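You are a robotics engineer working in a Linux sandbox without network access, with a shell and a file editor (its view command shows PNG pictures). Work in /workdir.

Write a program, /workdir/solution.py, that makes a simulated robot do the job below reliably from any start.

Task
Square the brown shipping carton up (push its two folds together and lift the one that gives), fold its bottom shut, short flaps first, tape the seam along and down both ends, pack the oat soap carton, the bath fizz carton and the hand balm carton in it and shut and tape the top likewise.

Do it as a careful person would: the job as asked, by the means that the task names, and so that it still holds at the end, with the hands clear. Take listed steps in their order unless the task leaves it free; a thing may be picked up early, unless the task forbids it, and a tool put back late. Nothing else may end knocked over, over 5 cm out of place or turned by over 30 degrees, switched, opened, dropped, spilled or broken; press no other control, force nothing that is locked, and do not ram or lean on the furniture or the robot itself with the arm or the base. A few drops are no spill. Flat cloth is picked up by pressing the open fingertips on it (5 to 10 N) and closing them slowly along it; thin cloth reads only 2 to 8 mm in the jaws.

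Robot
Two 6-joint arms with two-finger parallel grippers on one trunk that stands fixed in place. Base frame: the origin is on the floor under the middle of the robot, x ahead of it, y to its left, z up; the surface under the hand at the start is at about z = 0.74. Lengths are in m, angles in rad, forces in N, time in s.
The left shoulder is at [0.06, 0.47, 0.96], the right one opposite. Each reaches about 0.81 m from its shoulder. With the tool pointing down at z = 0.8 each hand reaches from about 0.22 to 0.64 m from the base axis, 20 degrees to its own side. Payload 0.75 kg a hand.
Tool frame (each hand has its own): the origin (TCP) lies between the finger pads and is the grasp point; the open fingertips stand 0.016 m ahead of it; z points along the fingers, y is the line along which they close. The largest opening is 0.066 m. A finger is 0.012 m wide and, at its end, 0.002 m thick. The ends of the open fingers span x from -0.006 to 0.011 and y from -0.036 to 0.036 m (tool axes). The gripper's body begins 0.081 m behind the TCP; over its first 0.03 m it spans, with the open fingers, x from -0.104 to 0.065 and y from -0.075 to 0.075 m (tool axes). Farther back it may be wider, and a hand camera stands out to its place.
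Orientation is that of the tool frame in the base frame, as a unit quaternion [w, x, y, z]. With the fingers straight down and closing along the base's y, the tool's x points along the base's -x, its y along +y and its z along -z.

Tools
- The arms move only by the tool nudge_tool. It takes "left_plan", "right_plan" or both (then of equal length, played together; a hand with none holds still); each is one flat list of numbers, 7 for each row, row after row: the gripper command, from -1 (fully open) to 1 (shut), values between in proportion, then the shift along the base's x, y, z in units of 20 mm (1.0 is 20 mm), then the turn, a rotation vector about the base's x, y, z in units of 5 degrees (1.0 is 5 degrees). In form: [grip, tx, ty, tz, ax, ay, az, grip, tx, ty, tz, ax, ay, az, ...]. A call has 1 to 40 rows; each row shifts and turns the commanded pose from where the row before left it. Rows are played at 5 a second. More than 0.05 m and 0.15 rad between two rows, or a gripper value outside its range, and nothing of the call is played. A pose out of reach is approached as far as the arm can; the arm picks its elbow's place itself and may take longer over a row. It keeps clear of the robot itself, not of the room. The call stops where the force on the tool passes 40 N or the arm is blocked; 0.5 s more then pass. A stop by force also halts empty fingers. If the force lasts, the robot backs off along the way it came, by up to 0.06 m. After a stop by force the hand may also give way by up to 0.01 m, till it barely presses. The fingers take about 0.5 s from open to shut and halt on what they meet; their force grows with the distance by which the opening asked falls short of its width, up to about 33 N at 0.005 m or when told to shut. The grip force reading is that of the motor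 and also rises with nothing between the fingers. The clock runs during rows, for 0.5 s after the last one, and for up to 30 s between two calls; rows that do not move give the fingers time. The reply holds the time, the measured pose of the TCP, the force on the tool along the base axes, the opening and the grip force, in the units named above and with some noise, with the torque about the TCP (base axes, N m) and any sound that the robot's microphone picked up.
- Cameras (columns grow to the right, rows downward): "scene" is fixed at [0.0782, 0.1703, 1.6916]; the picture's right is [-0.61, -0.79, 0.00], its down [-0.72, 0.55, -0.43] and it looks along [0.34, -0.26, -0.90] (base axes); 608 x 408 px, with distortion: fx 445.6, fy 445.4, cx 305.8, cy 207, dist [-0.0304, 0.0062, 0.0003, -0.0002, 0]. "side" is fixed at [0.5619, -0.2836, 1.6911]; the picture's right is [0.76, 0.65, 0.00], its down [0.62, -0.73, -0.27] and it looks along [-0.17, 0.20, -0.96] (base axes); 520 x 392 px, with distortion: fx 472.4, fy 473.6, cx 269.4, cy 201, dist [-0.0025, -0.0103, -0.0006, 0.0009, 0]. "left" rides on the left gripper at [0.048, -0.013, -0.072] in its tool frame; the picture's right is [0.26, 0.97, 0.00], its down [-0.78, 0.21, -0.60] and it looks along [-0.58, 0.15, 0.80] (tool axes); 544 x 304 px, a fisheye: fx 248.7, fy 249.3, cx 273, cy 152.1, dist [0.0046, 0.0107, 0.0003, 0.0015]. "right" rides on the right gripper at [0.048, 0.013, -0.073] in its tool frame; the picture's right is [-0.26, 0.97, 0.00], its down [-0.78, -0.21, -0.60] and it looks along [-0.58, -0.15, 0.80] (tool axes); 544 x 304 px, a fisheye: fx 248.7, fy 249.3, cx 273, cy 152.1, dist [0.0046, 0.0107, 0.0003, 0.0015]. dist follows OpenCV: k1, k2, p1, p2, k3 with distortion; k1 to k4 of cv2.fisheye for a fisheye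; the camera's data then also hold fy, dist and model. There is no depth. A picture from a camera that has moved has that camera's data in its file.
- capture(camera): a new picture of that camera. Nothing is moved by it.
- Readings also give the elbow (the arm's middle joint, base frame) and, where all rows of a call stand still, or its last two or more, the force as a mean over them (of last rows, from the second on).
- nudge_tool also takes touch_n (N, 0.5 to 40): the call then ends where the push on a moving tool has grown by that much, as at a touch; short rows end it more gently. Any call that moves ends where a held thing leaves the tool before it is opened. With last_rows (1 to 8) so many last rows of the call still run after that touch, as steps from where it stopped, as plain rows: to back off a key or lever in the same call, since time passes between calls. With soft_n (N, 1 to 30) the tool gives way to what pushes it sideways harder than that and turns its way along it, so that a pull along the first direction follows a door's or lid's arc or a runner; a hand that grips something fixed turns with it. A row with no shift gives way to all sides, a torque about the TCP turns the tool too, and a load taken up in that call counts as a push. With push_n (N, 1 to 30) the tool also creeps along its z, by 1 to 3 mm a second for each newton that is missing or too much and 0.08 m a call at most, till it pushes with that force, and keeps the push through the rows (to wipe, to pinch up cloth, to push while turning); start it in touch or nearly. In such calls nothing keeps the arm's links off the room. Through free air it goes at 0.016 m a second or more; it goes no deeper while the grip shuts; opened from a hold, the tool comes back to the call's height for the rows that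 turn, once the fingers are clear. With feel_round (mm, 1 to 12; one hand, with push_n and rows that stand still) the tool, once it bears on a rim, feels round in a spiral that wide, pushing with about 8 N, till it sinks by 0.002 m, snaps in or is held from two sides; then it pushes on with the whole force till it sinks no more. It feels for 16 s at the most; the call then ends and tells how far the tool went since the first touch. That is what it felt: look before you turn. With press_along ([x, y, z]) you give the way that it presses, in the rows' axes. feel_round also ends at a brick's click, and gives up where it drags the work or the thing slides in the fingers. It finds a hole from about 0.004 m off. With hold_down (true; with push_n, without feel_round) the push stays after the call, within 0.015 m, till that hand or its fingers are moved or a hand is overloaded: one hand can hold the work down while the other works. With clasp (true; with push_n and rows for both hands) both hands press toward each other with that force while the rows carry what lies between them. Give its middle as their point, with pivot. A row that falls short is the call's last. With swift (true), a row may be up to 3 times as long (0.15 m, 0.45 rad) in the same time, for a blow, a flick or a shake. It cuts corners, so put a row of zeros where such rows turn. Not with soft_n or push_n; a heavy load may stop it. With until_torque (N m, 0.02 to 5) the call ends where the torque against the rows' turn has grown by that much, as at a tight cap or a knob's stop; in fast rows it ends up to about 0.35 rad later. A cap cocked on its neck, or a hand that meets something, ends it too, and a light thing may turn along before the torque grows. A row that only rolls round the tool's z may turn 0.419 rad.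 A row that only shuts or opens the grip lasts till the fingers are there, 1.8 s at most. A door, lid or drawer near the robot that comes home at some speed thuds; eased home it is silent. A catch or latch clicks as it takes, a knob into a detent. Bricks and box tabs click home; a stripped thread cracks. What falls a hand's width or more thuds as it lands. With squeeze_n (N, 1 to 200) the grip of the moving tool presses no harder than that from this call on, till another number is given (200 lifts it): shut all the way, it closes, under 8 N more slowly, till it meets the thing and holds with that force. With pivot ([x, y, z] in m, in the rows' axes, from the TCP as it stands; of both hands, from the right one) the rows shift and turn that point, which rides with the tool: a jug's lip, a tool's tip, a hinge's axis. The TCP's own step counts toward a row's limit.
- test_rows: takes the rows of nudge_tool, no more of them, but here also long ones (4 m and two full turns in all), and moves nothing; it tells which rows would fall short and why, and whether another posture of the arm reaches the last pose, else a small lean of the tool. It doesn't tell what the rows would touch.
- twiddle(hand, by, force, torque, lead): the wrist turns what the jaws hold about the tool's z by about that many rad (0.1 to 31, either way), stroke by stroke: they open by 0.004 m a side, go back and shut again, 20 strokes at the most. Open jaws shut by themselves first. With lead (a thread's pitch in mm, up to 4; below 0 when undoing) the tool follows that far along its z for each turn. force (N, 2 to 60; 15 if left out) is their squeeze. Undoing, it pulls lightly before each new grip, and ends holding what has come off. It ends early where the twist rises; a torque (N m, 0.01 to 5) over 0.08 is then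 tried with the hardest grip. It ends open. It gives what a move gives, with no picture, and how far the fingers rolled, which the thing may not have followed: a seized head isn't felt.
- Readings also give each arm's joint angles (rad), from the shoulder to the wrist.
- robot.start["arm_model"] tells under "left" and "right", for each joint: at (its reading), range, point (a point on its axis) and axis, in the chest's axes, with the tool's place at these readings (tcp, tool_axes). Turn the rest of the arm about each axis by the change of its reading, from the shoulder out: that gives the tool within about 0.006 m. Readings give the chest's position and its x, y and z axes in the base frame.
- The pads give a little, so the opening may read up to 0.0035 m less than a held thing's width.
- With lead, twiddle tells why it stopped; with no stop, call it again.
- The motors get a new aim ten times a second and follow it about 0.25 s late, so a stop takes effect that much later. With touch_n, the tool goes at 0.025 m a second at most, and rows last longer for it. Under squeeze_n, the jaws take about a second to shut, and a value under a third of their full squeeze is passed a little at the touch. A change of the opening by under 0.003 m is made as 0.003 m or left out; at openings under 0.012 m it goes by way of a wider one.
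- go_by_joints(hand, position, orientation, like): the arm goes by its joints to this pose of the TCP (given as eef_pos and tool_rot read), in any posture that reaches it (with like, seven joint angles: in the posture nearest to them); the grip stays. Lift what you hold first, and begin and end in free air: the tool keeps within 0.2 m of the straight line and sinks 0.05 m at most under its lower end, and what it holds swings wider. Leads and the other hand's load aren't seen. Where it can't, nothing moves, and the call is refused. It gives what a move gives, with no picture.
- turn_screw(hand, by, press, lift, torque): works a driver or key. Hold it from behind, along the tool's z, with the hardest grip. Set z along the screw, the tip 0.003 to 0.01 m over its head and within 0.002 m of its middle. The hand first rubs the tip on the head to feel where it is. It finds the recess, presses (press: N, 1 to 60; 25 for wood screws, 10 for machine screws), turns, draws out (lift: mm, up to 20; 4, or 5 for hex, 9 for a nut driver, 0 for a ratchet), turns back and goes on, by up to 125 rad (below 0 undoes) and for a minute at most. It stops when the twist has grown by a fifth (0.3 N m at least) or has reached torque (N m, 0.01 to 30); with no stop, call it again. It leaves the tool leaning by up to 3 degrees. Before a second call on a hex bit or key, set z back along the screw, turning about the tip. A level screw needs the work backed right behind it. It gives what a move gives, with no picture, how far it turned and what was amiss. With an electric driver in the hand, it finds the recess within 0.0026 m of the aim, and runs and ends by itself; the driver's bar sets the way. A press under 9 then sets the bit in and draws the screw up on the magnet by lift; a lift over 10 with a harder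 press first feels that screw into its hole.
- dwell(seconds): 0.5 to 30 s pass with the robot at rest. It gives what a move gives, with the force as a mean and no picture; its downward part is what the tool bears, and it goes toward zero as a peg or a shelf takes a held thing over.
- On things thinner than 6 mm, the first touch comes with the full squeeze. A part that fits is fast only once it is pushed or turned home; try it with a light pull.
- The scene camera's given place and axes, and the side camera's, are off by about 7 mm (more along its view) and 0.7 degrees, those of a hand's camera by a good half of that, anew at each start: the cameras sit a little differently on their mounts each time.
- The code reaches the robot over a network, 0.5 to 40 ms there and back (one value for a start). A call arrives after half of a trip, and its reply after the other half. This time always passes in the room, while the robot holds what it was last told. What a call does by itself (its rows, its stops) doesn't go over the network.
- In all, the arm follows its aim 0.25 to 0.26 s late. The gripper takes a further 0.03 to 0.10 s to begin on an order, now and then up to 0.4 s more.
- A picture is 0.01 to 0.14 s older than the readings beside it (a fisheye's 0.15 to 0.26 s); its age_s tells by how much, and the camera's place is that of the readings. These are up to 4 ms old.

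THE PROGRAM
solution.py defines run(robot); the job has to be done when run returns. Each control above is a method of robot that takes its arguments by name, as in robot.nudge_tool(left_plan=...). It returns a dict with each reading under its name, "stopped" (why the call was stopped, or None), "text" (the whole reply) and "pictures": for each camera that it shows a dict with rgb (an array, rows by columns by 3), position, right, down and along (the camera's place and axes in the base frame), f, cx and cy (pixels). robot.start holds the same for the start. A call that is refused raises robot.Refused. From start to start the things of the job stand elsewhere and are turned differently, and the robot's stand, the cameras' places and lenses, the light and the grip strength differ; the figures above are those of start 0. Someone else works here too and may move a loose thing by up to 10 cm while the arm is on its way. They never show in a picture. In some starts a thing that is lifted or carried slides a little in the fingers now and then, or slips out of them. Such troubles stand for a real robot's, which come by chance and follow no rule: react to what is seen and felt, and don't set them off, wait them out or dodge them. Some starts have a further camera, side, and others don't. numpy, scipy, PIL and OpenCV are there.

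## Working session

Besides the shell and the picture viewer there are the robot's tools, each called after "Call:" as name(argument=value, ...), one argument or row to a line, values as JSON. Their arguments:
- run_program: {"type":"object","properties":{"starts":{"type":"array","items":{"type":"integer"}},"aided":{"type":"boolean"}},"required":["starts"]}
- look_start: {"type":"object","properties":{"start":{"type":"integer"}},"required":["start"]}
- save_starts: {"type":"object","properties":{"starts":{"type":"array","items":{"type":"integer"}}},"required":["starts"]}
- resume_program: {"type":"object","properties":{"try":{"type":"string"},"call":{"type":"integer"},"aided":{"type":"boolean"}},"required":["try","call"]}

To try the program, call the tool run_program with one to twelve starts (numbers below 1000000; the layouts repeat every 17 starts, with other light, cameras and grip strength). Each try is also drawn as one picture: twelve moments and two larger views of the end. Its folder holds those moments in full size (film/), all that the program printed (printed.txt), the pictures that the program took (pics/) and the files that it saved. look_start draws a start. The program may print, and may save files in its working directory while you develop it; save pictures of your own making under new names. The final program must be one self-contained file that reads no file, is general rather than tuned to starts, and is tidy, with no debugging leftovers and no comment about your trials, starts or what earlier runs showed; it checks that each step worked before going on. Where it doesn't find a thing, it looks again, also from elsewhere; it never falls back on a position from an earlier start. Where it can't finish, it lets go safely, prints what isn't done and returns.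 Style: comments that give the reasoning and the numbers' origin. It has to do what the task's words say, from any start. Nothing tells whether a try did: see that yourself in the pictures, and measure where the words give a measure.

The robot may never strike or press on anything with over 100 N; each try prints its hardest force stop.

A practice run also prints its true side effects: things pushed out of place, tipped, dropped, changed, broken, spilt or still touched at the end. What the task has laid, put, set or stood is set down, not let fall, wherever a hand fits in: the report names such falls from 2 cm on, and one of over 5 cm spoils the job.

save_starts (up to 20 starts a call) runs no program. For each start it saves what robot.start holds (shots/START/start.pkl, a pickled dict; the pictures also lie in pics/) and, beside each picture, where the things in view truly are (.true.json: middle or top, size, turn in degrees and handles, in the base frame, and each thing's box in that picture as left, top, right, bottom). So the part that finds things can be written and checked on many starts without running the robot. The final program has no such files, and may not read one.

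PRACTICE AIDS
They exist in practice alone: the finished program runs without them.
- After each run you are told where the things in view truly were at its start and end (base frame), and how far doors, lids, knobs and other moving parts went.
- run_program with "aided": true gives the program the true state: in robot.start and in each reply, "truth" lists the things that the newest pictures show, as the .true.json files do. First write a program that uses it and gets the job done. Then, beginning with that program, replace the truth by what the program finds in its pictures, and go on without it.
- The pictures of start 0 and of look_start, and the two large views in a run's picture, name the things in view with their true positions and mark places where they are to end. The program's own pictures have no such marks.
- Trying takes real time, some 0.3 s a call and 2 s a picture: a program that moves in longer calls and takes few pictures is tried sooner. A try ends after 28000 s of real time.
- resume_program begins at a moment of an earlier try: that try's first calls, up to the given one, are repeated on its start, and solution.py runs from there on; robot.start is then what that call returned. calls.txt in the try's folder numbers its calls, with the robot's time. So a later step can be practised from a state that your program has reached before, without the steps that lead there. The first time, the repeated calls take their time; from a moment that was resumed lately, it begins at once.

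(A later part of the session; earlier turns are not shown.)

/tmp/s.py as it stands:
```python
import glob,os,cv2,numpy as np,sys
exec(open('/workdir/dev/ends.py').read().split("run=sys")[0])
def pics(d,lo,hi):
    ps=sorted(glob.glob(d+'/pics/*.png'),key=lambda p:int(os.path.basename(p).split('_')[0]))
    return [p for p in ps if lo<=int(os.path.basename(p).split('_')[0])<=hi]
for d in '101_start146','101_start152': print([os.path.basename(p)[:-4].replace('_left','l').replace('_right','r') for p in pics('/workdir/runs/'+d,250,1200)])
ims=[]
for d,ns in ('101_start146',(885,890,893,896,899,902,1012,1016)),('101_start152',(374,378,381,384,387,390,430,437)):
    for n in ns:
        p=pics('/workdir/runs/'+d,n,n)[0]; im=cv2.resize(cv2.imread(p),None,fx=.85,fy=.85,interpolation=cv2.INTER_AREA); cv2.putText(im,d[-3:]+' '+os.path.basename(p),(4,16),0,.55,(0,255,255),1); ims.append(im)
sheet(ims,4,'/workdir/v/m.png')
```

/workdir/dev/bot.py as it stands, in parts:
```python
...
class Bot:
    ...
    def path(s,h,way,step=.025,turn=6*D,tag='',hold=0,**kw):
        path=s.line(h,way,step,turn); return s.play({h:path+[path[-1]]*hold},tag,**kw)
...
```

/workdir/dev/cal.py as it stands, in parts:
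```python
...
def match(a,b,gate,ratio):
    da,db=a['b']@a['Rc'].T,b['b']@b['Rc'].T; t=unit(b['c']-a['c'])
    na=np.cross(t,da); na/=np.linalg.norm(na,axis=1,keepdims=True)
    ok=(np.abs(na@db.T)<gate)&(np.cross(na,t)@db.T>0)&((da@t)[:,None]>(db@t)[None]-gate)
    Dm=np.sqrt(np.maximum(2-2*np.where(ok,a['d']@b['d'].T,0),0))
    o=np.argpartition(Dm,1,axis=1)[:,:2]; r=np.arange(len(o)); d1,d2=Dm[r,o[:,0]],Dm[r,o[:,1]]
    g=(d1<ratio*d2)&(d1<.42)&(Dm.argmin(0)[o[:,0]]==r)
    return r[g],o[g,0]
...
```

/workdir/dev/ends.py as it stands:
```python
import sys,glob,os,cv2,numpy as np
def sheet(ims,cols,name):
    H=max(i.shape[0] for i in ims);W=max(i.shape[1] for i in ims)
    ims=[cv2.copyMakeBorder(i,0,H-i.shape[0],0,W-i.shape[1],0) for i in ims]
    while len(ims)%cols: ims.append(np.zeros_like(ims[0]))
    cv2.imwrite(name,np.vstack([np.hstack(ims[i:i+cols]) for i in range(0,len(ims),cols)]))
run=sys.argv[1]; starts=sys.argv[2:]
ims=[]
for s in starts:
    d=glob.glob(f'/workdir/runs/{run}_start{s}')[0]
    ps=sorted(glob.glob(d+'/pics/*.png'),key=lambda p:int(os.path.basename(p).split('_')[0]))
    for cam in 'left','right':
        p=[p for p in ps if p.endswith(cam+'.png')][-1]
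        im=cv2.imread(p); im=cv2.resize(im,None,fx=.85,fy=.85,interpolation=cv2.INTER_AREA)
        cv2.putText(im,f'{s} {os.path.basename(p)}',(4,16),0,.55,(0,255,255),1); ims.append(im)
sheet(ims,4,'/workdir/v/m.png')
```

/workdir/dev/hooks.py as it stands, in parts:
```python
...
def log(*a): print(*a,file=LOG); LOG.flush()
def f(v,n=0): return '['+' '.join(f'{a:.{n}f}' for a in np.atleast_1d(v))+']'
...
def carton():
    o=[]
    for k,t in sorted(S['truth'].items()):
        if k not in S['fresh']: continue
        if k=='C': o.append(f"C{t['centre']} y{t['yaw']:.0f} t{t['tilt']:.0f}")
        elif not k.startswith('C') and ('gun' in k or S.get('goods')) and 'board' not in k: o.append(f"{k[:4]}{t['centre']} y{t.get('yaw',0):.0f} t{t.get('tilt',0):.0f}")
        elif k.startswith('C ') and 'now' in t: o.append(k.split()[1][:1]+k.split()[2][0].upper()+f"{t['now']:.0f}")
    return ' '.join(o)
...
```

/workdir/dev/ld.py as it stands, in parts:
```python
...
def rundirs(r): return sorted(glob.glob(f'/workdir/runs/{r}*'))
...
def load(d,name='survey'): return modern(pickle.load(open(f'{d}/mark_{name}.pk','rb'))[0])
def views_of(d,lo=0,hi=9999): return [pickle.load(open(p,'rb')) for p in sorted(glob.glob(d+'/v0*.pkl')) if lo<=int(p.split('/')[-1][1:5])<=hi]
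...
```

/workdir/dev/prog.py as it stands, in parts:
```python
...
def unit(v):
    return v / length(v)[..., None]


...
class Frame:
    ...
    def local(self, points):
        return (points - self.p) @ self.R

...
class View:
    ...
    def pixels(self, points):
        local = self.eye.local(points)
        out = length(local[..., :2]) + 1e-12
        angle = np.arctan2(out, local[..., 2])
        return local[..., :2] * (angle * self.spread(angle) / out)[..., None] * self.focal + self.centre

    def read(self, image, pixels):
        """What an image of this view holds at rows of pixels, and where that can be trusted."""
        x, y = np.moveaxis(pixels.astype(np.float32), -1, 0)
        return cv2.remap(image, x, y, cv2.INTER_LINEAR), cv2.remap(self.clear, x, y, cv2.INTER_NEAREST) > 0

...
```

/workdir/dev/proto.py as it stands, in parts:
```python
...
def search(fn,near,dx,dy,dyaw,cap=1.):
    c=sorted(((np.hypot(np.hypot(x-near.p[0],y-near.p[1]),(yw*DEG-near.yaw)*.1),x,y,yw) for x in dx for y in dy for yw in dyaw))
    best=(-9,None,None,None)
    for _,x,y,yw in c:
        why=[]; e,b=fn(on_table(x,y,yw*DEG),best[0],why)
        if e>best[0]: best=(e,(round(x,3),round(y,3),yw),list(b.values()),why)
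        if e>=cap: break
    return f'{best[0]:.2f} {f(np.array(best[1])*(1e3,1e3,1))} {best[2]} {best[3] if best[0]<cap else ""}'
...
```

View /workdir/v/m.png

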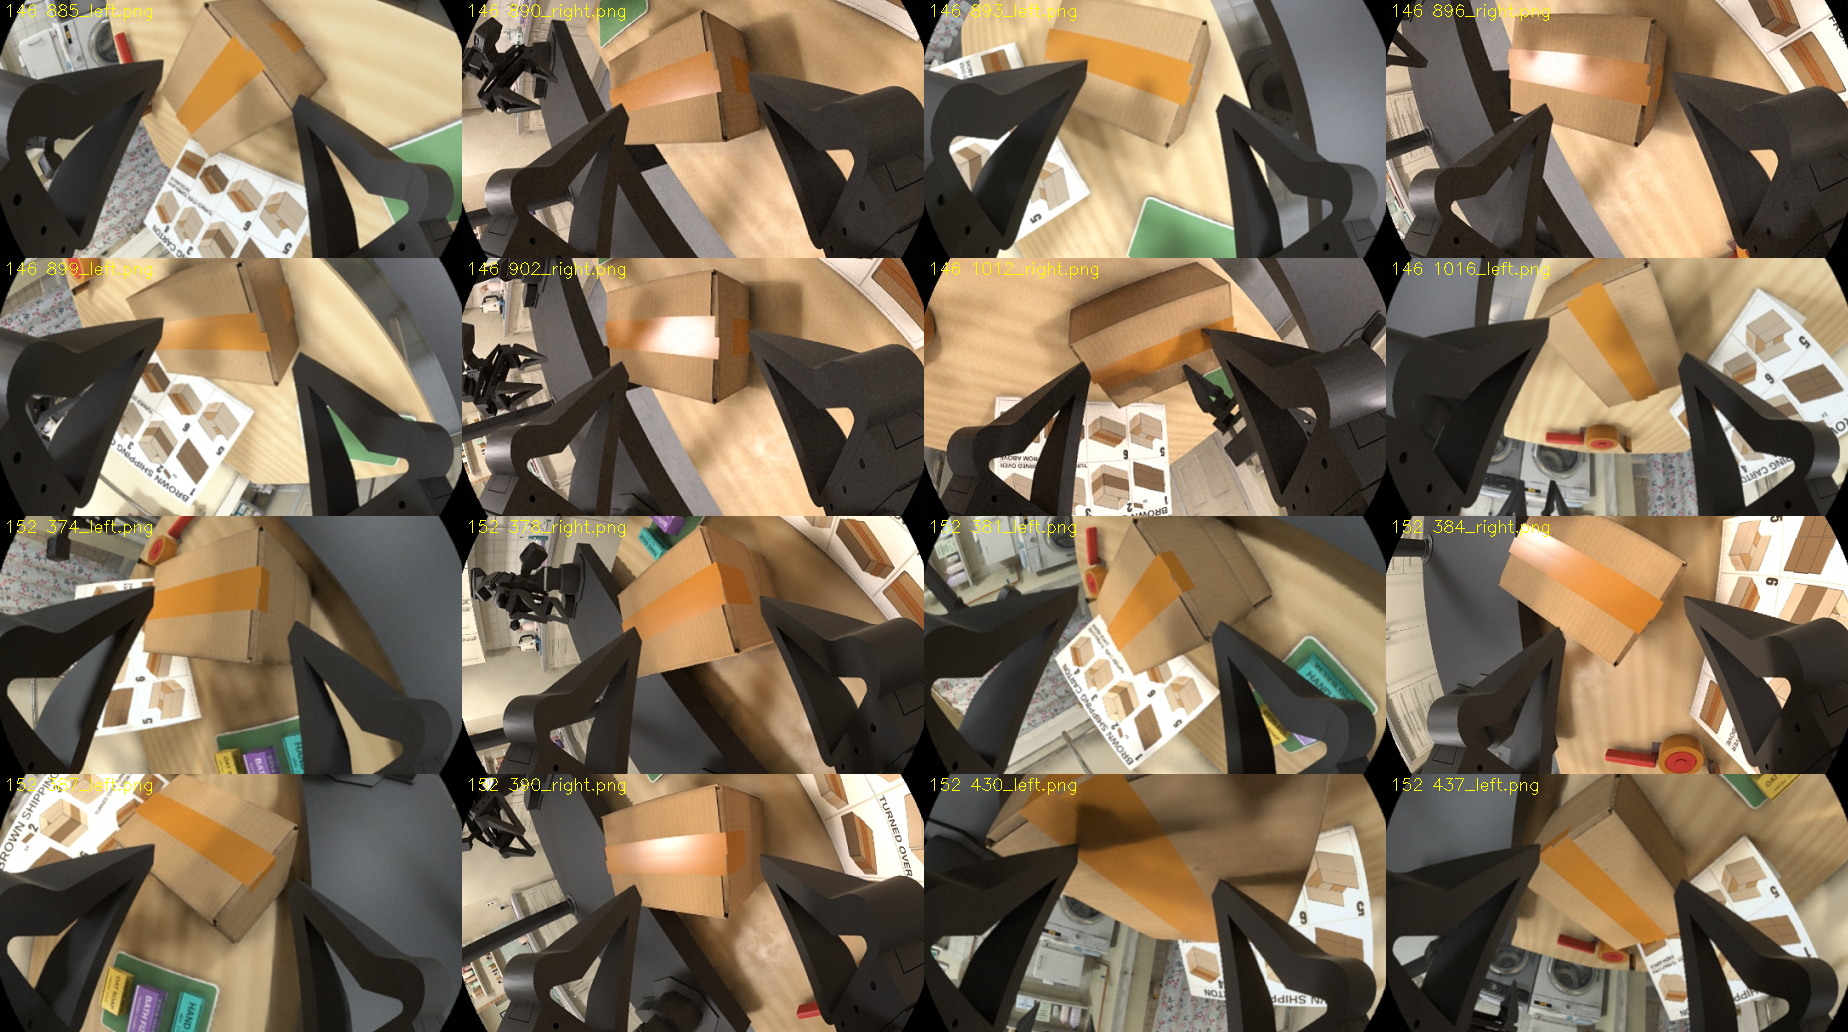

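```bash
cd /workdir/dev && cat > /tmp/s2.py <<'EOF'
exec(open('/tmp/s.py').read().split("for d in '101")[0])
ims=[]
for d,ns in ('101_start152',(374,381,450,457,464,995)),:
    for n in ns:
        p=pics('/workdir/runs/'+d,n,n)[0]; im=cv2.imread(p)[:230,130:430]; im=cv2.resize(im,None,fx=2,fy=2,interpolation=cv2.INTER_CUBIC); cv2.putText(im,d[-3:]+' '+os.path.basename(p),(4,16),0,.55,(0,255,255),1); ims.append(im)
sheet(ims,3,'/workdir/v/m.png')
EOF
python3 /tmp/s2.py
```

```text
(no output)
```

View /workdir/v/m.png

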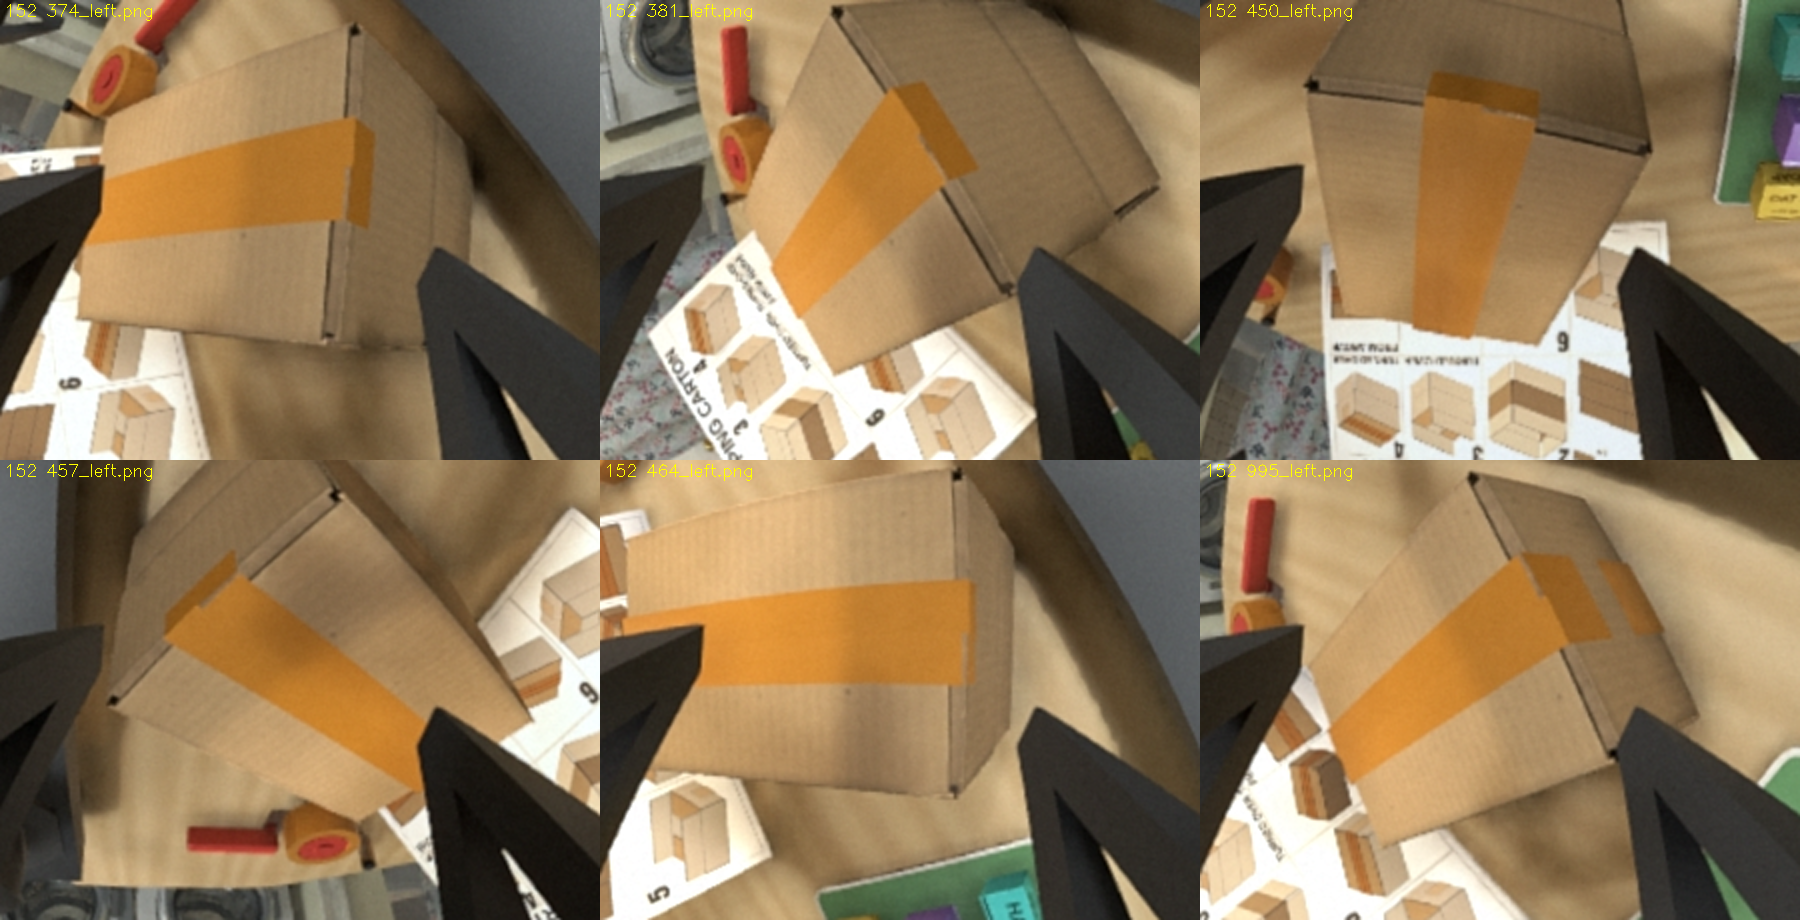

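```bash
cd /workdir/dev && cat > legs.py <<'EOF'
exec(open('/workdir/dev/ld.py').read())
import re
def legs(views,end):
    """how far down each end wall tape shows, from the squarest view"""
    o=[]
    for side in 1,-1:
        best=None
        for v in views:
            c=unit(v.eye.p-end(side*END,0,-.03))@end.R@(side*X)
            downs=np.arange(0.004,0.1,.002); P=np.array([[end(side*END,y,-d) for y in (-.008,0,.008,-.05,-.042,.042,.05)] for d in downs])
            w,ok=v.read(v.warmth,v.pixels(P))
            if c>.2 and ok[:22,:3].all() and ok[:22,3:].any(1).all() and (best is None or c>best[0]):
                on=np.array([np.median(a[:3])-np.median(a[3:][k[3:]])>.15 if k[3:].any() and k[:3].all() else False for a,k in zip(w,ok)])
                on[:2]=True; best=(c,downs[np.argmin(on)] if not on.all() else .1)
        o.append(f'{best[1]*1e3:3.0f}(c{best[0]:.2f})' if best else '  ?')
    return o
if __name__=='__main__':
  for d in [d for r in sys.argv[1:] for d in rundirs(r)]:
    L=open(d+'/log.txt').read().split('\n'); mark=None
    for i,l in enumerate(L):
        if l.startswith('MARK'): mark=l.split()[1]
        if l.startswith('DID run_tape'):
            j=max(k for k in range(i) if L[k].startswith('   grip'))
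            seg=[x for x in L[j:i] if x.startswith('#')]
            snd=' '.join(f"{k}{s[0]}" for k,x in enumerate(seg) for s in re.findall('rip|snap',x))
            n=next(k for k in range(i,len(L)) if L[k].startswith('STEP')); m=L[n-1].split()[1]
            ns=[]
            for x in L[n+1:]:
                if x.startswith(('STEP','MARK','   ')): break
                c=re.match(r'#(\d+) ca init',x)
                if c: ns.append(int(c.group(1)))
            cell=load(d,m)
            print(d[-12:],cell.carton.posture[:3],legs(views_of(d,ns[0],ns[-1]),cell.carton.mouth) if ns else '',L[j].strip(),len(seg),snd)
EOF
python3 legs.py 097
```

```text
097_start130 bot [' 60(c0.40)', ' 60(c0.60)'] grip [48.8 5.6 0.3 2.3] 32 2r 4r 9r 10r 10r 14r 14r 14r 17r 20r 24r 26r 29s
097_start130 upr ['100(c0.41)', '100(c0.47)'] grip [46.9 5.8 1.6 -0.0] 36 3r 5r 10r 12r 12r 15r 15r 15r 18r 22r 27r 29r 29r 29s 29r 33s
097_start131 bot [' 64(c0.42)', ' 62(c0.46)'] grip [50.6 2.7 1.7 -2.6] 41 2r 4r 9r 11r 11r 14r 14r 14r 17r 20r 21r 22r 26r 28r 38s
097_start131 upr [' 80(c0.35)', '100(c0.50)'] grip [54.1 3.4 1.6 -8.7] 40 3r 5s 5r 5r 6r 11r 11r 14r 14r 14r 17r 17r 22r 25r 27r 37s
097_start132 bot [' 60(c0.40)', ' 42(c0.42)'] grip [51.8 5.1 0.6 -2.3] 34 3r 4r 5r 11r 11r 14r 14r 14r 17r 21r 25r 31s
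097_start132 upr ['100(c0.44)', ' 46(c0.51)'] grip [50.1 1.6 1.5 -1.4] 33 1r 3r 8r 10r 10r 13r 13r 13r 16r 21r 25r 30s
097_start133 bot [' 62(c0.39)', ' 44(c0.47)'] grip [48.2 -0.3 1.6 0.8] 32 4r 4r 9r 11r 11r 14r 14r 14r 17r 20r 24r 29s
097_start133 upr ['100(c0.36)', ' 46(c0.50)'] grip [47.0 2.1 1.5 2.6] 35 3r 4r 4r 12r 12r 15r 15r 15r 18r 22r 27r 29r 32s
097_start134 bot ['  8(c0.28)', ' 64(c0.29)'] grip [48.7 -5.3 1.4 -2.4] 34 2r 4r 9r 11r 11r 14r 14r 14r 18r 18r 22r 26r 28r 31s
097_start135 bot [' 56(c0.36)', ' 76(c0.25)'] grip [51.0 4.6 1.9 -2.8] 34 3r 5r 10r 11r 11r 14r 14r 14r 18r 21r 24r 25r 27r 31s
097_start135 upr [' 92(c0.41)', '100(c0.57)'] grip [49.2 -11.3 1.9 0.9] 36 3r 5r 10r 12r 12r 15r 15r 15r 19r 22r 27r 33s
097_start136 bot [' 56(c0.34)', ' 42(c0.36)'] grip [48.9 4.0 1.0 -1.0] 33 2r 4r 9r 11r 11r 14r 14r 14r 18r 21r 25r 30s
097_start136 upr ['  ?', '  ?'] grip [47.9 5.1 0.9 2.7] 35 2r 4s 4r 4r 6r 12r 12r 16r 16r 16r 19r 22r 27r 29r 32s
097_start137 bot [' 64(c0.43)', ' 40(c0.42)'] grip [51.6 3.1 2.5 -5.1] 40 2r 4r 9r 10r 10r 13r 13r 13r 16r 21r 25r 37s
097_start137 upr ['  ?', '  ?'] grip [48.7 2.6 2.4 1.0] 42 3r 5s 5r 5r 11r 12r 12r 15r 15r 15r 18r 23r 27r 29r 29s 29r 39s
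097_start138 bot ['  ?', ' 38(c0.36)'] grip [50.2 1.7 1.6 -2.6] 40 3r 3r 8r 10r 10r 13r 13r 13r 17r 22r 25r 37s
097_start138 upr ['  ?', '  ?'] grip [50.1 2.1 1.7 -3.1] 42 2r 4r 9r 11r 11r 15r 15r 15r 18r 23r 27r 29s 29r 39s
097_start139 bot [' 60(c0.38)', ' 40(c0.69)'] grip [48.5 -6.7 1.2 1.9] 38 3r 3r 8r 10r 10r 13r 13r 13r 16r 19r 23r 35s
097_start139 upr ['  ?', '  ?'] grip [48.5 1.1 1.2 0.7] 34 3r 5r 5r 12r 12r 15r 15r 15r 18r 21r 26r 31s
097_start140 bot [' 70(c0.39)', ' 40(c0.50)'] grip [47.9 4.0 2.0 1.8] 35 5r 5r 10r 11r 11r 14r 14r 14r 18r 22r 27r 32s
097_start140 upr ['100(c0.42)', '100(c0.55)'] grip [47.9 3.9 2.1 1.7] 35 3r 3s 3r 3s 3r 4s 4r 4r 5r 11r 11r 14r 14r 14r 18r 18r 21r 26r 28r 28s 28r 29r 32s
097_start141 bot [' 62(c0.48)', '  8(c0.48)'] grip [47.1 2.8 1.4 1.9] 42 3r 5r 10r 11r 11r 14r 14r 14r 18r 23r 39s
097_start141 bot ['100(c0.71)', ' 60(c0.47)'] grip [52.5 6.0 1.6 -5.8] 35 3r 5r 10r 12r 12r 15r 15r 15r 18r 23r 27r 29r 32s
097_start141 upr ['  ?', '  ?'] grip [45.8 2.1 1.4 4.1] 33 3r 5r 6r 12r 12r 15r 15r 15r 18r 23r 27r 30s
```

```bash
cd /workdir && sed -n '/^class Arm/,$p' src/20_arm.py | sed -n '/^class Rig/,$p' | sed -n '1,175p'
```

```text
class Rig:
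    """Both arms, and the blocks that they have to keep clear of."""

    def __init__(self, robot):
        self.robot = robot
        self.left, self.right = self.arms = Arm("left"), Arm("right")
        self.sounds = ""
        self.random = np.random.default_rng(0)
        # The robot's platform overhangs the table, 0.1 m higher, up to x = 0.183.
        self.things = {"table": [Block((0, -1, 0.5), (1.2, 1, TABLE))],
                       "platform": [Block((-0.25, -0.65, 0.77), (0.186, 0.65, 0.842))]}
        for arm in self.arms:
            arm.take(robot.start)
            arm.accept_pose()

    def blocks(self, *without):
        return [b for name, blocks in self.things.items() if name not in without for b in blocks]

    def other(self, arm):
        return self.left if arm is self.right else self.right

    def call(self, control, **arguments):
        """Use one of the robot's controls, and keep the arms' orders in step with the robot's."""
        try:
            reply = getattr(self.robot, control)(**arguments)
        except self.robot.Refused as why:
            for arm in self.arms:
                arm.aim, arm.wanted, arm.ordered, arm.slack = arm.accepted
            raise Refusal(f"the robot refused a move: {why}") from None
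        self.sounds += "".join(line for line in reply["text"].split("\n") if "heard" in line)
        if "left_eef_pos" not in reply:
            return reply
        for arm in self.arms:
            arm.take(reply)
            aim, bias = arm.aim, arm.bias
            if reply["stopped"] or f"{arm.name} hand out of reach" in reply["text"]:
                arm.accept_pose()
            if arm.name + "_plan" not in arguments and arguments.get("hand") != arm.name:
                arm.aim, arm.bias = aim, bias  # a bystander takes its aim up again
            arm.accepted = arm.aim, arm.wanted, arm.ordered, arm.slack
        for arm in self.arms:
            # Nothing that is carried is under 19 mm thick.
            if arm.held is not None and (arm.gap < 0.012 or f"({arm.name} hand): the held thing" in (reply["stopped"] or "")):
                name, points = arm.cargo, arm.frame.world(arm.held)
                self.things[name] = [Block(vec(*points.min(0)[:2], TABLE), vec(*points.max(0)[:2], TABLE + 0.06))]
                arm.forget_held()
                raise Trouble(f"the {name} slipped out of the {arm.name} hand")
        return reply

    def move(self, ways, step=0.02, turn=5 * DEG, rest=1, **options):
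        """Lead one hand or both through aims, {arm: aim or list of aims}, in straight lines.

        A row takes 0.2 s, so `step` and `turn` set the speed; `rest` rows stand still at the end.
        """
        ways = {arm: [arm.aim] + listed(way) for arm, way in ways.items()}
        rows = []
        for legs in zip(*(zip(way, way[1:]) for way in ways.values())):
            count = 1 + int(max(max(length(b.tip - a.tip) / step, length(turn_of(b.R @ a.R.T)) / turn,
                                    length(b.push - a.push) / 3) for a, b in legs) - 1e-6)
            rows += [[a.toward(b, (k + 1) / count) for a, b in legs] for k in range(count)]
        rows += rows[-1:] * rest
        while rows:
            plans, sent = {arm: [] for arm in ways}, []
            while rows and len(sent) < 34:  # a call takes 40 rows at the most
                sent += self.add_row(plans, rows[0]) * [rows.pop(0)]
            stopped = self.call("nudge_tool", **{a.name + "_plan": p for a, p in plans.items()}, **options)["stopped"]
            if stopped:
                for arm in self.arms:
                    if arm.busy:  # the stop has taken its force off as well
                        self.move({arm: arm.aim}, rest=0)
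                # The robot also stops when a flap that was only pinched leaves the fingers.
                if "held thing" not in stopped:
                    raise Trouble(stopped)
                row = re.search(r"row (\d+)", stopped)
                rows[:0] = sent[int(row[1]):] if row else []

    @staticmethod
    def add_row(plans, aims):
        """Add a row for each hand, in nudge_tool's units. Returns into how many it had to be cut."""
        steps = []
        for arm, aim in zip(plans, aims):
            before = arm.ordered
            after = arm.order(aim)[1]
            steps.append((tcp_of(after) - tcp_of(before), turn_of(after.R @ before.R.T)))
        count = 1 + int(max(max(length(shift) / 0.045, length(turn) / 0.14) for shift, turn in steps))
        for plan, aim, (shift, turn) in zip(plans.values(), aims, steps):
            grip = np.clip(1 - 2 * aim.gap / WIDEST, -1, 1)
            plan += [float(n) for n in (grip, *shift / count / 0.02, *turn / count / (5 * DEG))] * count
        return count

    def trim(self, *arms, tries=2, within=0.0015, only=None, at_most=0.025):
        """Correct the orders by what the hands still miss; `only` along one direction or two."""
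        for _ in range(tries):
            todo = []
            for arm in arms:
                miss = arm.miss if only is None else np.r_[np.atleast_2d(only) @ arm.miss[:3] @ np.atleast_2d(only), 0, 0, 0]
                if length(miss[:3]) > at_most:
                    raise Trouble(f"something holds the {arm.name} hand back")
                if length(miss[:3]) > within or length(miss[3:]) > 1 * DEG:
                    arm.bias = arm.bias + miss
                    todo.append(arm)
            if not todo:
                return
            self.move({arm: arm.aim for arm in todo}, rest=2)

    def bear(self, arm, normal, tries=3):
        """In contact the surface decides where the tips are. Move the order along its normal
        to there, so that the hand presses with just the force of its aim."""
        for _ in range(tries):
            if abs(arm.miss[:3] @ normal) > 0.012:
                raise Trouble(f"the {arm.name} hand does not bear on what it should")
            beyond = -(arm.miss + arm.bias)[:3] @ normal
            if abs(beyond) > 0.0007:
                arm.bias = arm.bias + np.r_[beyond * normal, 0, 0, 0]
                self.move({arm: arm.aim}, rest=2)

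    def grip(self, arm, gap, **options):
        self.move({arm: arm.aim.but(gap=gap)}, rest=2, **options)

    # ---- moves through free air

    def travel(self, goals):
        """Take hands to aims, {arm: (aim, bend)}, by their joints and round whatever is in the way.

        The hand with the easier way goes first. If there is none, a free hand makes room.
        """
        waiting, refusals = dict(goals), 0
        free = [arm for arm in self.arms if not arm.busy]
        while waiting:
            routes = ((arm, self.route(arm, *goal, attempts, straight=not refusals))
                      for attempts in (0, 40, 400) for arm, goal in waiting.items())
            arm, route = next(((arm, route) for arm, route in routes if route), (None, None))
            if route:
                try:
                    self.follow(arm, route, waiting[arm][0].gap)
                    del waiting[arm]
                except Refusal:
                    refusals += 1
                    if refusals > 3:
                        raise
            else:
                arm = next((arm for arm in free if self.other(arm) in waiting), None)
                route = arm and self.route(arm, *parked(arm), 400)
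                if not route:
                    raise Trouble("the hands find no free way")
                self.follow(arm, route, arm.aim.gap)
            free = [other for other in free if other is not arm]

    def park(self, *arms):
        self.travel({arm: parked(arm) for arm in arms})

    def follow(self, arm, route, gap):
        if abs(gap - arm.aim.gap) > 0.002:
            self.move({arm: arm.aim.but(gap=gap)}, rest=0)
        arm.bias = np.zeros(6)
        for start, end in zip(route, route[1:]):
            # Short legs keep go_by_joints on the line in joint space that was checked.
            stops = np.linspace(start, end, 2 + int(np.max(np.abs(end - start) / vec(45, 45, 45, 100, 70, 120) / DEG)))
            for here, there in zip(stops, stops[1:]):
                aims = [Aim(hand.p, hand.R, gap) for hand in (arm.links(q)[0] for q in np.linspace(here, there, 9)[1:])]
                # Rows can go the same way, only not through a straight wrist. They are gentler
                # with a heavy load, and they help out where go_by_joints wants more room than it needs.
                if here[4] * there[4] < 0:
                    self.go_by_joints(arm, aims[-1], np.sign(there[4]))
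                elif arm.load[1]:
                    self.move({arm: aims}, step=0.025, turn=7 * DEG, rest=0)
                else:
                    try:
                        self.go_by_joints(arm, aims[-1], np.sign(there[4]))
                    except Refusal:
                        self.move({arm: aims}, step=0.03, turn=7 * DEG)

    def go_by_joints(self, arm, aim, bend):
        angles, ordered = arm.order(aim, bend)
        stopped = self.call("go_by_joints", hand=arm.name, position=tcp_of(ordered).tolist(),
```

```bash
cd /workdir/dev && cat > far5.py <<'EOF'
exec(open('/workdir/dev/ld.py').read())
import re
def tapings(d):
    L=open(d+'/log.txt').read().split('\n')
    for i,l in enumerate(L):
        if l.startswith('DID run_tape'):
            j=max(k for k in range(i) if L[k].startswith('   grip'))
            yield load(d,L[i+1].split()[1]),L[j:i]
def show(d,which,lo=0,hi=99):
    cell,seg=list(tapings(d))[which]; M=cell.carton.mouth; print(d[-12:],seg[0])
    for k,x in enumerate([x for x in seg if x.startswith('#')]):
        m=re.search(r' (\w+):\d+ t(\d+).*?r\[([^\]]*)\] e\[([^\]]*)\]\[([^\]]*)\] F\[([^\]]*)\] w(\d+)',x)
        if m and lo<=k<=hi:
            p,e,a,F=(vec(*map(float,m.group(n).split())) for n in (3,4,5,6))
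            print(f"  {k:2d} {m.group(1)[:5]:5s} t{m.group(2)} tip{f(M.local(p)*1e3)} e{f(e@M.R)} a{f(a@M.R)} F{f(F@M.R)} w{m.group(7)}",*re.findall('rip|snap',x))
if __name__=='__main__':
    for a in sys.argv[1:]:
        r,s,w,lo,hi=a.split(':'); show(rundirs(f'{r}_start{s}')[0],int(w),int(lo),int(hi))
EOF
python3 far5.py 097:130:0:20:31 097:135:0:21:33 097:132:0:21:33 097:139:0:19:37 097:141:0:22:41
```

```text
097_start130    grip [48.8 5.6 0.3 2.3]
  20 lead  t565 tip[-241 23 130] e[3 -1 -1] a[0 0 0] F[3 -2 1] w22 rip
  21 lead  t567 tip[-264 23 130] e[1 2 0] a[1 1 0] F[2 -2 -4] w22
  23 lead  t570 tip[-265 22 116] e[0 1 -1] a[2 1 0] F[-1 0 -3] w22
  24 lead  t573 tip[-256 23 113] e[-3 1 -4] a[1 1 0] F[-8 2 -3] w23 rip
  25 bear  t574 tip[-256 24 117] e[-3 1 -1] a[2 1 -1] F[-0 -1 -4] w23
  26 lead  t576 tip[-257 22 76] e[-3 -2 -1] a[1 1 -1] F[-4 -0 -2] w23 rip
  27 lead  t578 tip[-239 24 87] e[-1 -1 -3] a[1 1 -1] F[-5 2 -4] w23
  28 lead  t580 tip[-232 23 94] e[-1 -1 -3] a[1 1 -1] F[-5 2 -3] w23
  29 lead  t581 tip[-224 23 100] e[0 -2 -2] a[0 0 -1] F[-5 2 -3] w23 snap
  30 lead  t585 tip[-210 23 231] e[-1 2 0] a[1 -1 0] F[-1 1 -6] w23
097_start135    grip [51.0 4.6 1.9 -2.8]
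  21 lead  t468 tip[-242 16 132] e[2 -3 -1] a[0 0 0] F[4 -0 2] w22 rip
  22 lead  t470 tip[-265 15 134] e[0 0 2] a[1 1 0] F[2 -2 -4] w22
  24 lead  t473 tip[-266 16 120] e[0 0 2] a[1 1 0] F[-2 -0 -2] w22 rip
  25 lead  t475 tip[-254 16 115] e[-0 -1 -3] a[1 1 0] F[-8 2 -4] w23 rip
  26 bear  t476 tip[-253 17 120] e[-0 -1 1] a[1 1 -1] F[-1 -2 -4] w23
  27 lead  t479 tip[-254 17 80] e[-1 -2 2] a[1 1 -1] F[-4 0 -2] w23 rip
  28 lead  t481 tip[-237 18 89] e[1 -2 -2] a[0 0 -1] F[-5 2 -5] w23
  29 lead  t482 tip[-230 18 95] e[2 -1 -3] a[0 0 -1] F[-5 3 -4] w23
  30 lead  t483 tip[-222 17 101] e[2 -2 -3] a[0 0 -1] F[-5 3 -4] w23
  31 lead  t485 tip[-215 17 107] e[2 -1 -2] a[0 0 -1] F[-5 2 -4] w23 snap
  32 lead  t489 tip[-210 16 235] e[-1 -2 3] a[1 -1 0] F[1 1 -5] w22
097_start132    grip [51.8 5.1 0.6 -2.3]
  21 lead  t468 tip[-245 16 124] e[-0 -4 -6] a[0 0 0] F[2 -2 3] w22 rip
  22 lead  t470 tip[-270 14 122] e[-3 -2 -4] a[1 1 0] F[3 -3 -4] w22
  24 lead  t473 tip[-268 16 110] e[-0 -1 -6] a[1 1 0] F[2 -3 -4] w22
  25 lead  t476 tip[-258 15 107] e[-4 -1 -9] a[1 1 0] F[-8 2 -4] w22 rip
  26 bear  t477 tip[-257 16 113] e[-3 -2 -3] a[1 1 -1] F[-1 -2 -5] w22
  27 lead  t479 tip[-258 15 71] e[-3 -4 -6] a[0 0 -1] F[-3 1 -3] w22
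  28 lead  t481 tip[-241 17 82] e[-1 -3 -9] a[0 0 -1] F[-5 4 -4] w22
  29 lead  t482 tip[-233 17 88] e[-1 -3 -9] a[0 0 -1] F[-6 3 -5] w22
  30 lead  t484 tip[-226 17 93] e[-0 -4 -9] a[0 0 -1] F[-5 4 -4] w22
  31 lead  t485 tip[-219 15 100] e[-1 -3 -8] a[0 0 -1] F[-4 2 -5] w22 snap
  32 lead  t489 tip[-211 17 226] e[-2 -1 -5] a[1 -1 0] F[-1 2 -4] w22
097_start139    grip [48.5 -6.7 1.2 1.9]
  19 lead  t462 tip[-252 21 136] e[2 -2 -2] a[-1 1 0] F[3 -0 2] w22 rip
  20 lead  t464 tip[-276 21 139] e[-1 0 1] a[1 1 0] F[3 -1 -6] w22
  22 lead  t467 tip[-275 21 122] e[1 -1 -2] a[0 1 0] F[-1 1 -3] w22
  23 lead  t470 tip[-261 21 118] e[1 -2 -6] a[1 1 0] F[-8 2 -3] w23 rip
  24 bear  t471 tip[-261 23 124] e[2 0 0] a[1 1 -1] F[1 -2 -4] w23
  25 lead  t473 tip[-260 22 83] e[2 -3 -2] a[1 1 -1] F[-3 0 -2] w23
  26 lead  t475 tip[-243 22 93] e[5 -4 -5] a[0 0 -1] F[-4 2 -5] w23
  27 lead  t477 tip[-235 23 100] e[6 -3 -5] a[0 0 -1] F[-5 4 -4] w23
  28 lead  t478 tip[-228 23 107] e[6 -2 -3] a[-1 -1 -1] F[-4 2 -4] w23
  29 lead  t480 tip[-221 24 115] e[5 -2 -2] a[0 0 -1] F[-5 4 -3] w23
  30 lead  t481 tip[-215 23 120] e[3 -2 -2] a[-1 -1 -1] F[-5 2 -3] w23
  31 lead  t483 tip[-208 24 126] e[0 1 -1] a[0 0 0] F[-6 3 -2] w23
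  32 lead  t484 tip[-201 23 132] e[-1 1 0] a[1 -1 0] F[-6 3 -2] w23
  33 lead  t486 tip[-193 22 137] e[-3 0 1] a[0 0 0] F[-5 2 0] w23
  34 lead  t488 tip[-184 23 142] e[-5 2 2] a[1 1 0] F[-7 3 1] w23
  35 lead  t492 tip[-241 24 109] e[5 -2 -3] a[1 1 -1] F[0 -4 -4] w23 snap
  36 lead  t496 tip[-215 24 242] e[-1 1 0] a[0 0 0] F[-0 2 -5] w23
097_start141    grip [47.1 2.8 1.4 1.9]
  22 lead  t466 tip[-242 21 124] e[4 -3 -9] a[-1 -1 0] F[4 -2 0] w22
  23 lead  t467 tip[-246 22 124] e[0 -2 -9] a[0 0 0] F[3 -3 1] w22 rip
  24 lead  t469 tip[-269 20 121] e[-0 -1 -4] a[1 1 0] F[2 -1 -4] w22
  26 lead  t472 tip[-268 22 114] e[-0 -1 -4] a[1 1 0] F[0 0 -3] w22
  27 lead  t474 tip[-254 22 109] e[2 -1 -7] a[0 0 0] F[-6 2 -4] w23
  28 bear  t475 tip[-254 22 110] e[2 -1 -7] a[0 0 0] F[-3 -1 -5] w23
  29 lead  t478 tip[-253 23 73] e[2 -1 -7] a[1 1 -1] F[-4 1 -3] w23
  30 lead  t479 tip[-236 24 84] e[5 -2 -9] a[0 0 -1] F[-5 2 -5] w23
  31 lead  t481 tip[-228 24 89] e[5 -3 -9] a[0 0 -2] F[-4 2 -6] w23
  32 lead  t482 tip[-222 23 96] e[6 -1 -8] a[1 -1 -1] F[-5 3 -3] w23
  33 lead  t483 tip[-215 23 103] e[4 -1 -6] a[1 -1 0] F[-5 3 -3] w23
  34 lead  t485 tip[-209 23 110] e[3 -1 -5] a[1 -1 0] F[-5 3 -3] w23
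  35 lead  t486 tip[-202 23 115] e[0 0 -5] a[0 0 0] F[-7 3 -2] w23
  36 lead  t487 tip[-195 23 121] e[-1 0 -4] a[0 0 0] F[-7 4 -2] w23
  37 lead  t489 tip[-189 22 126] e[-4 1 -3] a[0 0 0] F[-7 3 0] w23
  38 lead  t490 tip[-181 23 130] e[-6 3 -2] a[1 1 0] F[-7 2 0] w23
  39 lead  t494 tip[-234 22 98] e[5 -5 -8] a[1 1 -2] F[0 -2 -4] w23 snap
  40 lead  t498 tip[-209 23 230] e[1 1 -3] a[0 0 0] F[0 0 -5] w22
```

```bash
cd /workdir/dev && python3 far5.py 097:130:0:0:11 097:134:0:0:11 097:131:1:0:11 097:140:0:0:11 097:140:1:0:11; grep -n "heard" ../runs/097_start130/log.txt | sed 's/.*heard/heard/' | sort | uniq -c | sort -rn | head; grep -n "MARK\|DID" ../runs/097_start1{41,32,39}/log.txt | grep -A1 "fetch_gun" | grep MARK
```

```text
097_start130    grip [48.8 5.6 0.3 2.3]
   0 run_t t514 tip[179 23 125] e[1 -2 -2] a[0 0 0] F[4 3 -3] w22
   1 run_t t516 tip[176 23 128] e[0 0 1] a[0 0 0] F[3 3 -3] w22
   2 lead  t518 tip[146 21 133] e[3 -1 1] a[1 -1 1] F[8 2 -3] w22 rip
   3 bear  t519 tip[145 22 136] e[2 0 4] a[1 -1 1] F[3 -3 -6] w22
   4 lead  t522 tip[147 24 180] e[3 3 3] a[1 -0 1] F[5 1 -6] w22 rip
   5 lead  t524 tip[151 24 206] e[-9 6 9] a[2 1 -1] F[-1 -2 -6] w22
   6 lead  t526 tip[120 26 198] e[-6 4 1] a[1 1 0] F[3 3 -2] w22
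   7 lead  t527 tip[126 23 202] e[-0 2 4] a[1 1 -1] F[-3 -2 -6] w22
   9 lead  t530 tip[130 23 195] e[4 1 2] a[1 1 -1] F[2 1 8] w22 rip
  10 lead  t533 tip[76 23 194] e[-1 0 2] a[0 0 0] F[3 2 4] w22 rip rip
  11 bear  t535 tip[76 23 194] e[-1 0 1] a[1 1 0] F[3 1 6] w22
097_start134    grip [48.7 -5.3 1.4 -2.4]
   0 run_t t637 tip[178 21 136] e[-1 1 -2] a[0 0 0] F[3 3 -4] w22
   1 run_t t638 tip[178 18 138] e[0 1 0] a[0 0 0] F[2 4 -3] w22
   2 lead  t640 tip[144 18 142] e[-4 -1 0] a[0 0 1] F[5 2 -4] w23 rip
   3 bear  t642 tip[141 18 143] e[-7 -2 1] a[0 0 1] F[5 3 -4] w23
   4 lead  t644 tip[140 19 192] e[-8 1 5] a[1 1 0] F[4 0 -4] w23 rip
   5 lead  t646 tip[146 19 215] e[-16 4 8] a[1 2 0] F[-1 -1 -5] w22
   6 lead  t649 tip[123 20 209] e[-5 2 1] a[1 1 0] F[2 3 -3] w22
   7 lead  t650 tip[128 17 212] e[1 1 4] a[1 1 0] F[-0 -3 -5] w22
   9 lead  t653 tip[131 18 204] e[3 1 0] a[1 1 -1] F[1 1 8] w22 rip
  10 bear  t654 tip[131 18 204] e[3 1 0] a[1 1 -1] F[2 1 9] w22
  11 lead  t657 tip[78 18 203] e[-1 0 0] a[0 1 0] F[1 3 4] w22 rip rip
097_start131    grip [54.1 3.4 1.6 -8.7]
   0 run_t t1250 tip[178 13 134] e[1 1 5] a[0 0 0] F[1 1 -3] w22
   1 run_t t1251 tip[177 14 127] e[-2 1 -2] a[0 0 0] F[-0 -1 -3] w22
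   2 run_t t1252 tip[178 11 126] e[-0 -1 -3] a[0 0 0] F[1 -1 -4] w22
   3 lead  t1254 tip[142 13 127] e[-6 -2 -6] a[-1 1 1] F[6 2 -5] w23 rip
   4 bear  t1255 tip[140 12 127] e[-8 -2 -6] a[0 0 1] F[7 3 -4] w23
   5 lead  t1258 tip[139 14 176] e[-8 1 -3] a[0 0 1] F[5 -0 -6] w23 snap rip rip
   6 lead  t1260 tip[143 14 202] e[-19 3 3] a[0 1 0] F[-1 -3 -5] w22 rip
   7 lead  t1263 tip[123 13 194] e[-6 0 -5] a[-1 1 0] F[2 4 -3] w22
   8 lead  t1264 tip[129 13 200] e[1 -0 1] a[0 0 0] F[-3 -3 -6] w22
  10 lead  t1267 tip[133 12 192] e[6 -1 -2] a[-1 1 0] F[2 0 9] w22
  11 lead  t1270 tip[80 12 192] e[1 -1 -2] a[-1 1 0] F[3 2 5] w22 rip rip
097_start140    grip [47.9 4.0 2.0 1.8]
   0 run_t t371 tip[179 23 127] e[1 -1 -2] a[0 0 0] F[3 4 -4] w22
   1 run_t t372 tip[178 23 128] e[-2 -0 -1] a[0 0 0] F[1 2 -5] w22
   2 run_t t374 tip[179 23 129] e[0 0 0] a[0 0 0] F[2 2 -4] w22
   3 lead  t376 tip[147 23 131] e[-1 1 -2] a[0 0 1] F[7 2 -5] w22
   4 bear  t377 tip[146 24 132] e[-2 1 -1] a[0 0 1] F[7 2 -4] w22
   5 lead  t380 tip[143 25 183] e[-2 6 4] a[1 -0 1] F[4 1 -7] w22 rip rip
   6 lead  t382 tip[150 25 209] e[-13 7 11] a[2 1 0] F[-2 -2 -6] w22
   7 lead  t384 tip[122 25 200] e[-7 4 2] a[1 1 0] F[1 3 -2] w22
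   8 lead  t385 tip[131 22 204] e[3 1 5] a[1 1 0] F[-3 -3 -5] w22
  10 lead  t388 tip[133 22 198] e[5 2 3] a[1 1 0] F[0 1 9] w22 rip
  11 lead  t391 tip[79 22 198] e[0 1 3] a[1 1 0] F[3 3 6] w22 rip rip
097_start140    grip [47.9 3.9 2.1 1.7]
   0 run_t t1143 tip[178 23 126] e[-2 -1 -2] a[0 0 0] F[3 2 -4] w22
   1 run_t t1144 tip[180 22 128] e[1 -0 -1] a[0 0 0] F[3 3 -4] w22
   2 run_t t1146 tip[178 21 129] e[-1 -1 0] a[0 0 0] F[-1 1 -5] w22
   3 lead  t1148 tip[147 21 133] e[-0 -1 1] a[0 0 1] F[6 2 -4] w22 rip snap rip snap rip
   4 lead  t1151 tip[145 24 186] e[-3 4 8] a[1 1 1] F[4 1 -4] w22 snap rip rip
   5 lead  t1153 tip[150 26 212] e[-12 8 13] a[2 1 0] F[-1 -2 -5] w22 rip
   6 lead  t1155 tip[122 24 198] e[-8 3 0] a[0 1 0] F[3 3 -3] w22
   7 lead  t1156 tip[133 23 206] e[3 2 7] a[1 1 0] F[-2 -3 -4] w22
   9 lead  t1159 tip[133 22 196] e[4 -1 2] a[-1 1 0] F[1 1 5] w22
  10 bear  t1160 tip[134 23 196] e[5 -0 2] a[1 1 0] F[0 0 6] w22
  11 lead  t1163 tip[82 24 196] e[0 3 2] a[1 1 0] F[2 2 4] w22 rip rip
     13 heard: rip
      2 heard: snap
      2 heard: rip, rip, rip
      2 heard: rip, rip
      1 heard: rip, rip, snap, rip
../runs/097_start141/log.txt:317:MARK 287 call 287
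../runs/097_start141/log.txt:649:MARK 580 call 580
../runs/097_start141/log.txt:810:MARK 717 call 717
../runs/097_start141/log.txt:1392:MARK 1230 call 1230
../runs/097_start132/log.txt:317:MARK 287 call 287
../runs/097_start132/log.txt:897:MARK 797 call 797
../runs/097_start139/log.txt:319:MARK 289 call 289
../runs/097_start139/log.txt:947:MARK 846 call 846
../runs/097_start139/log.txt:1100:MARK 977 call 977
```

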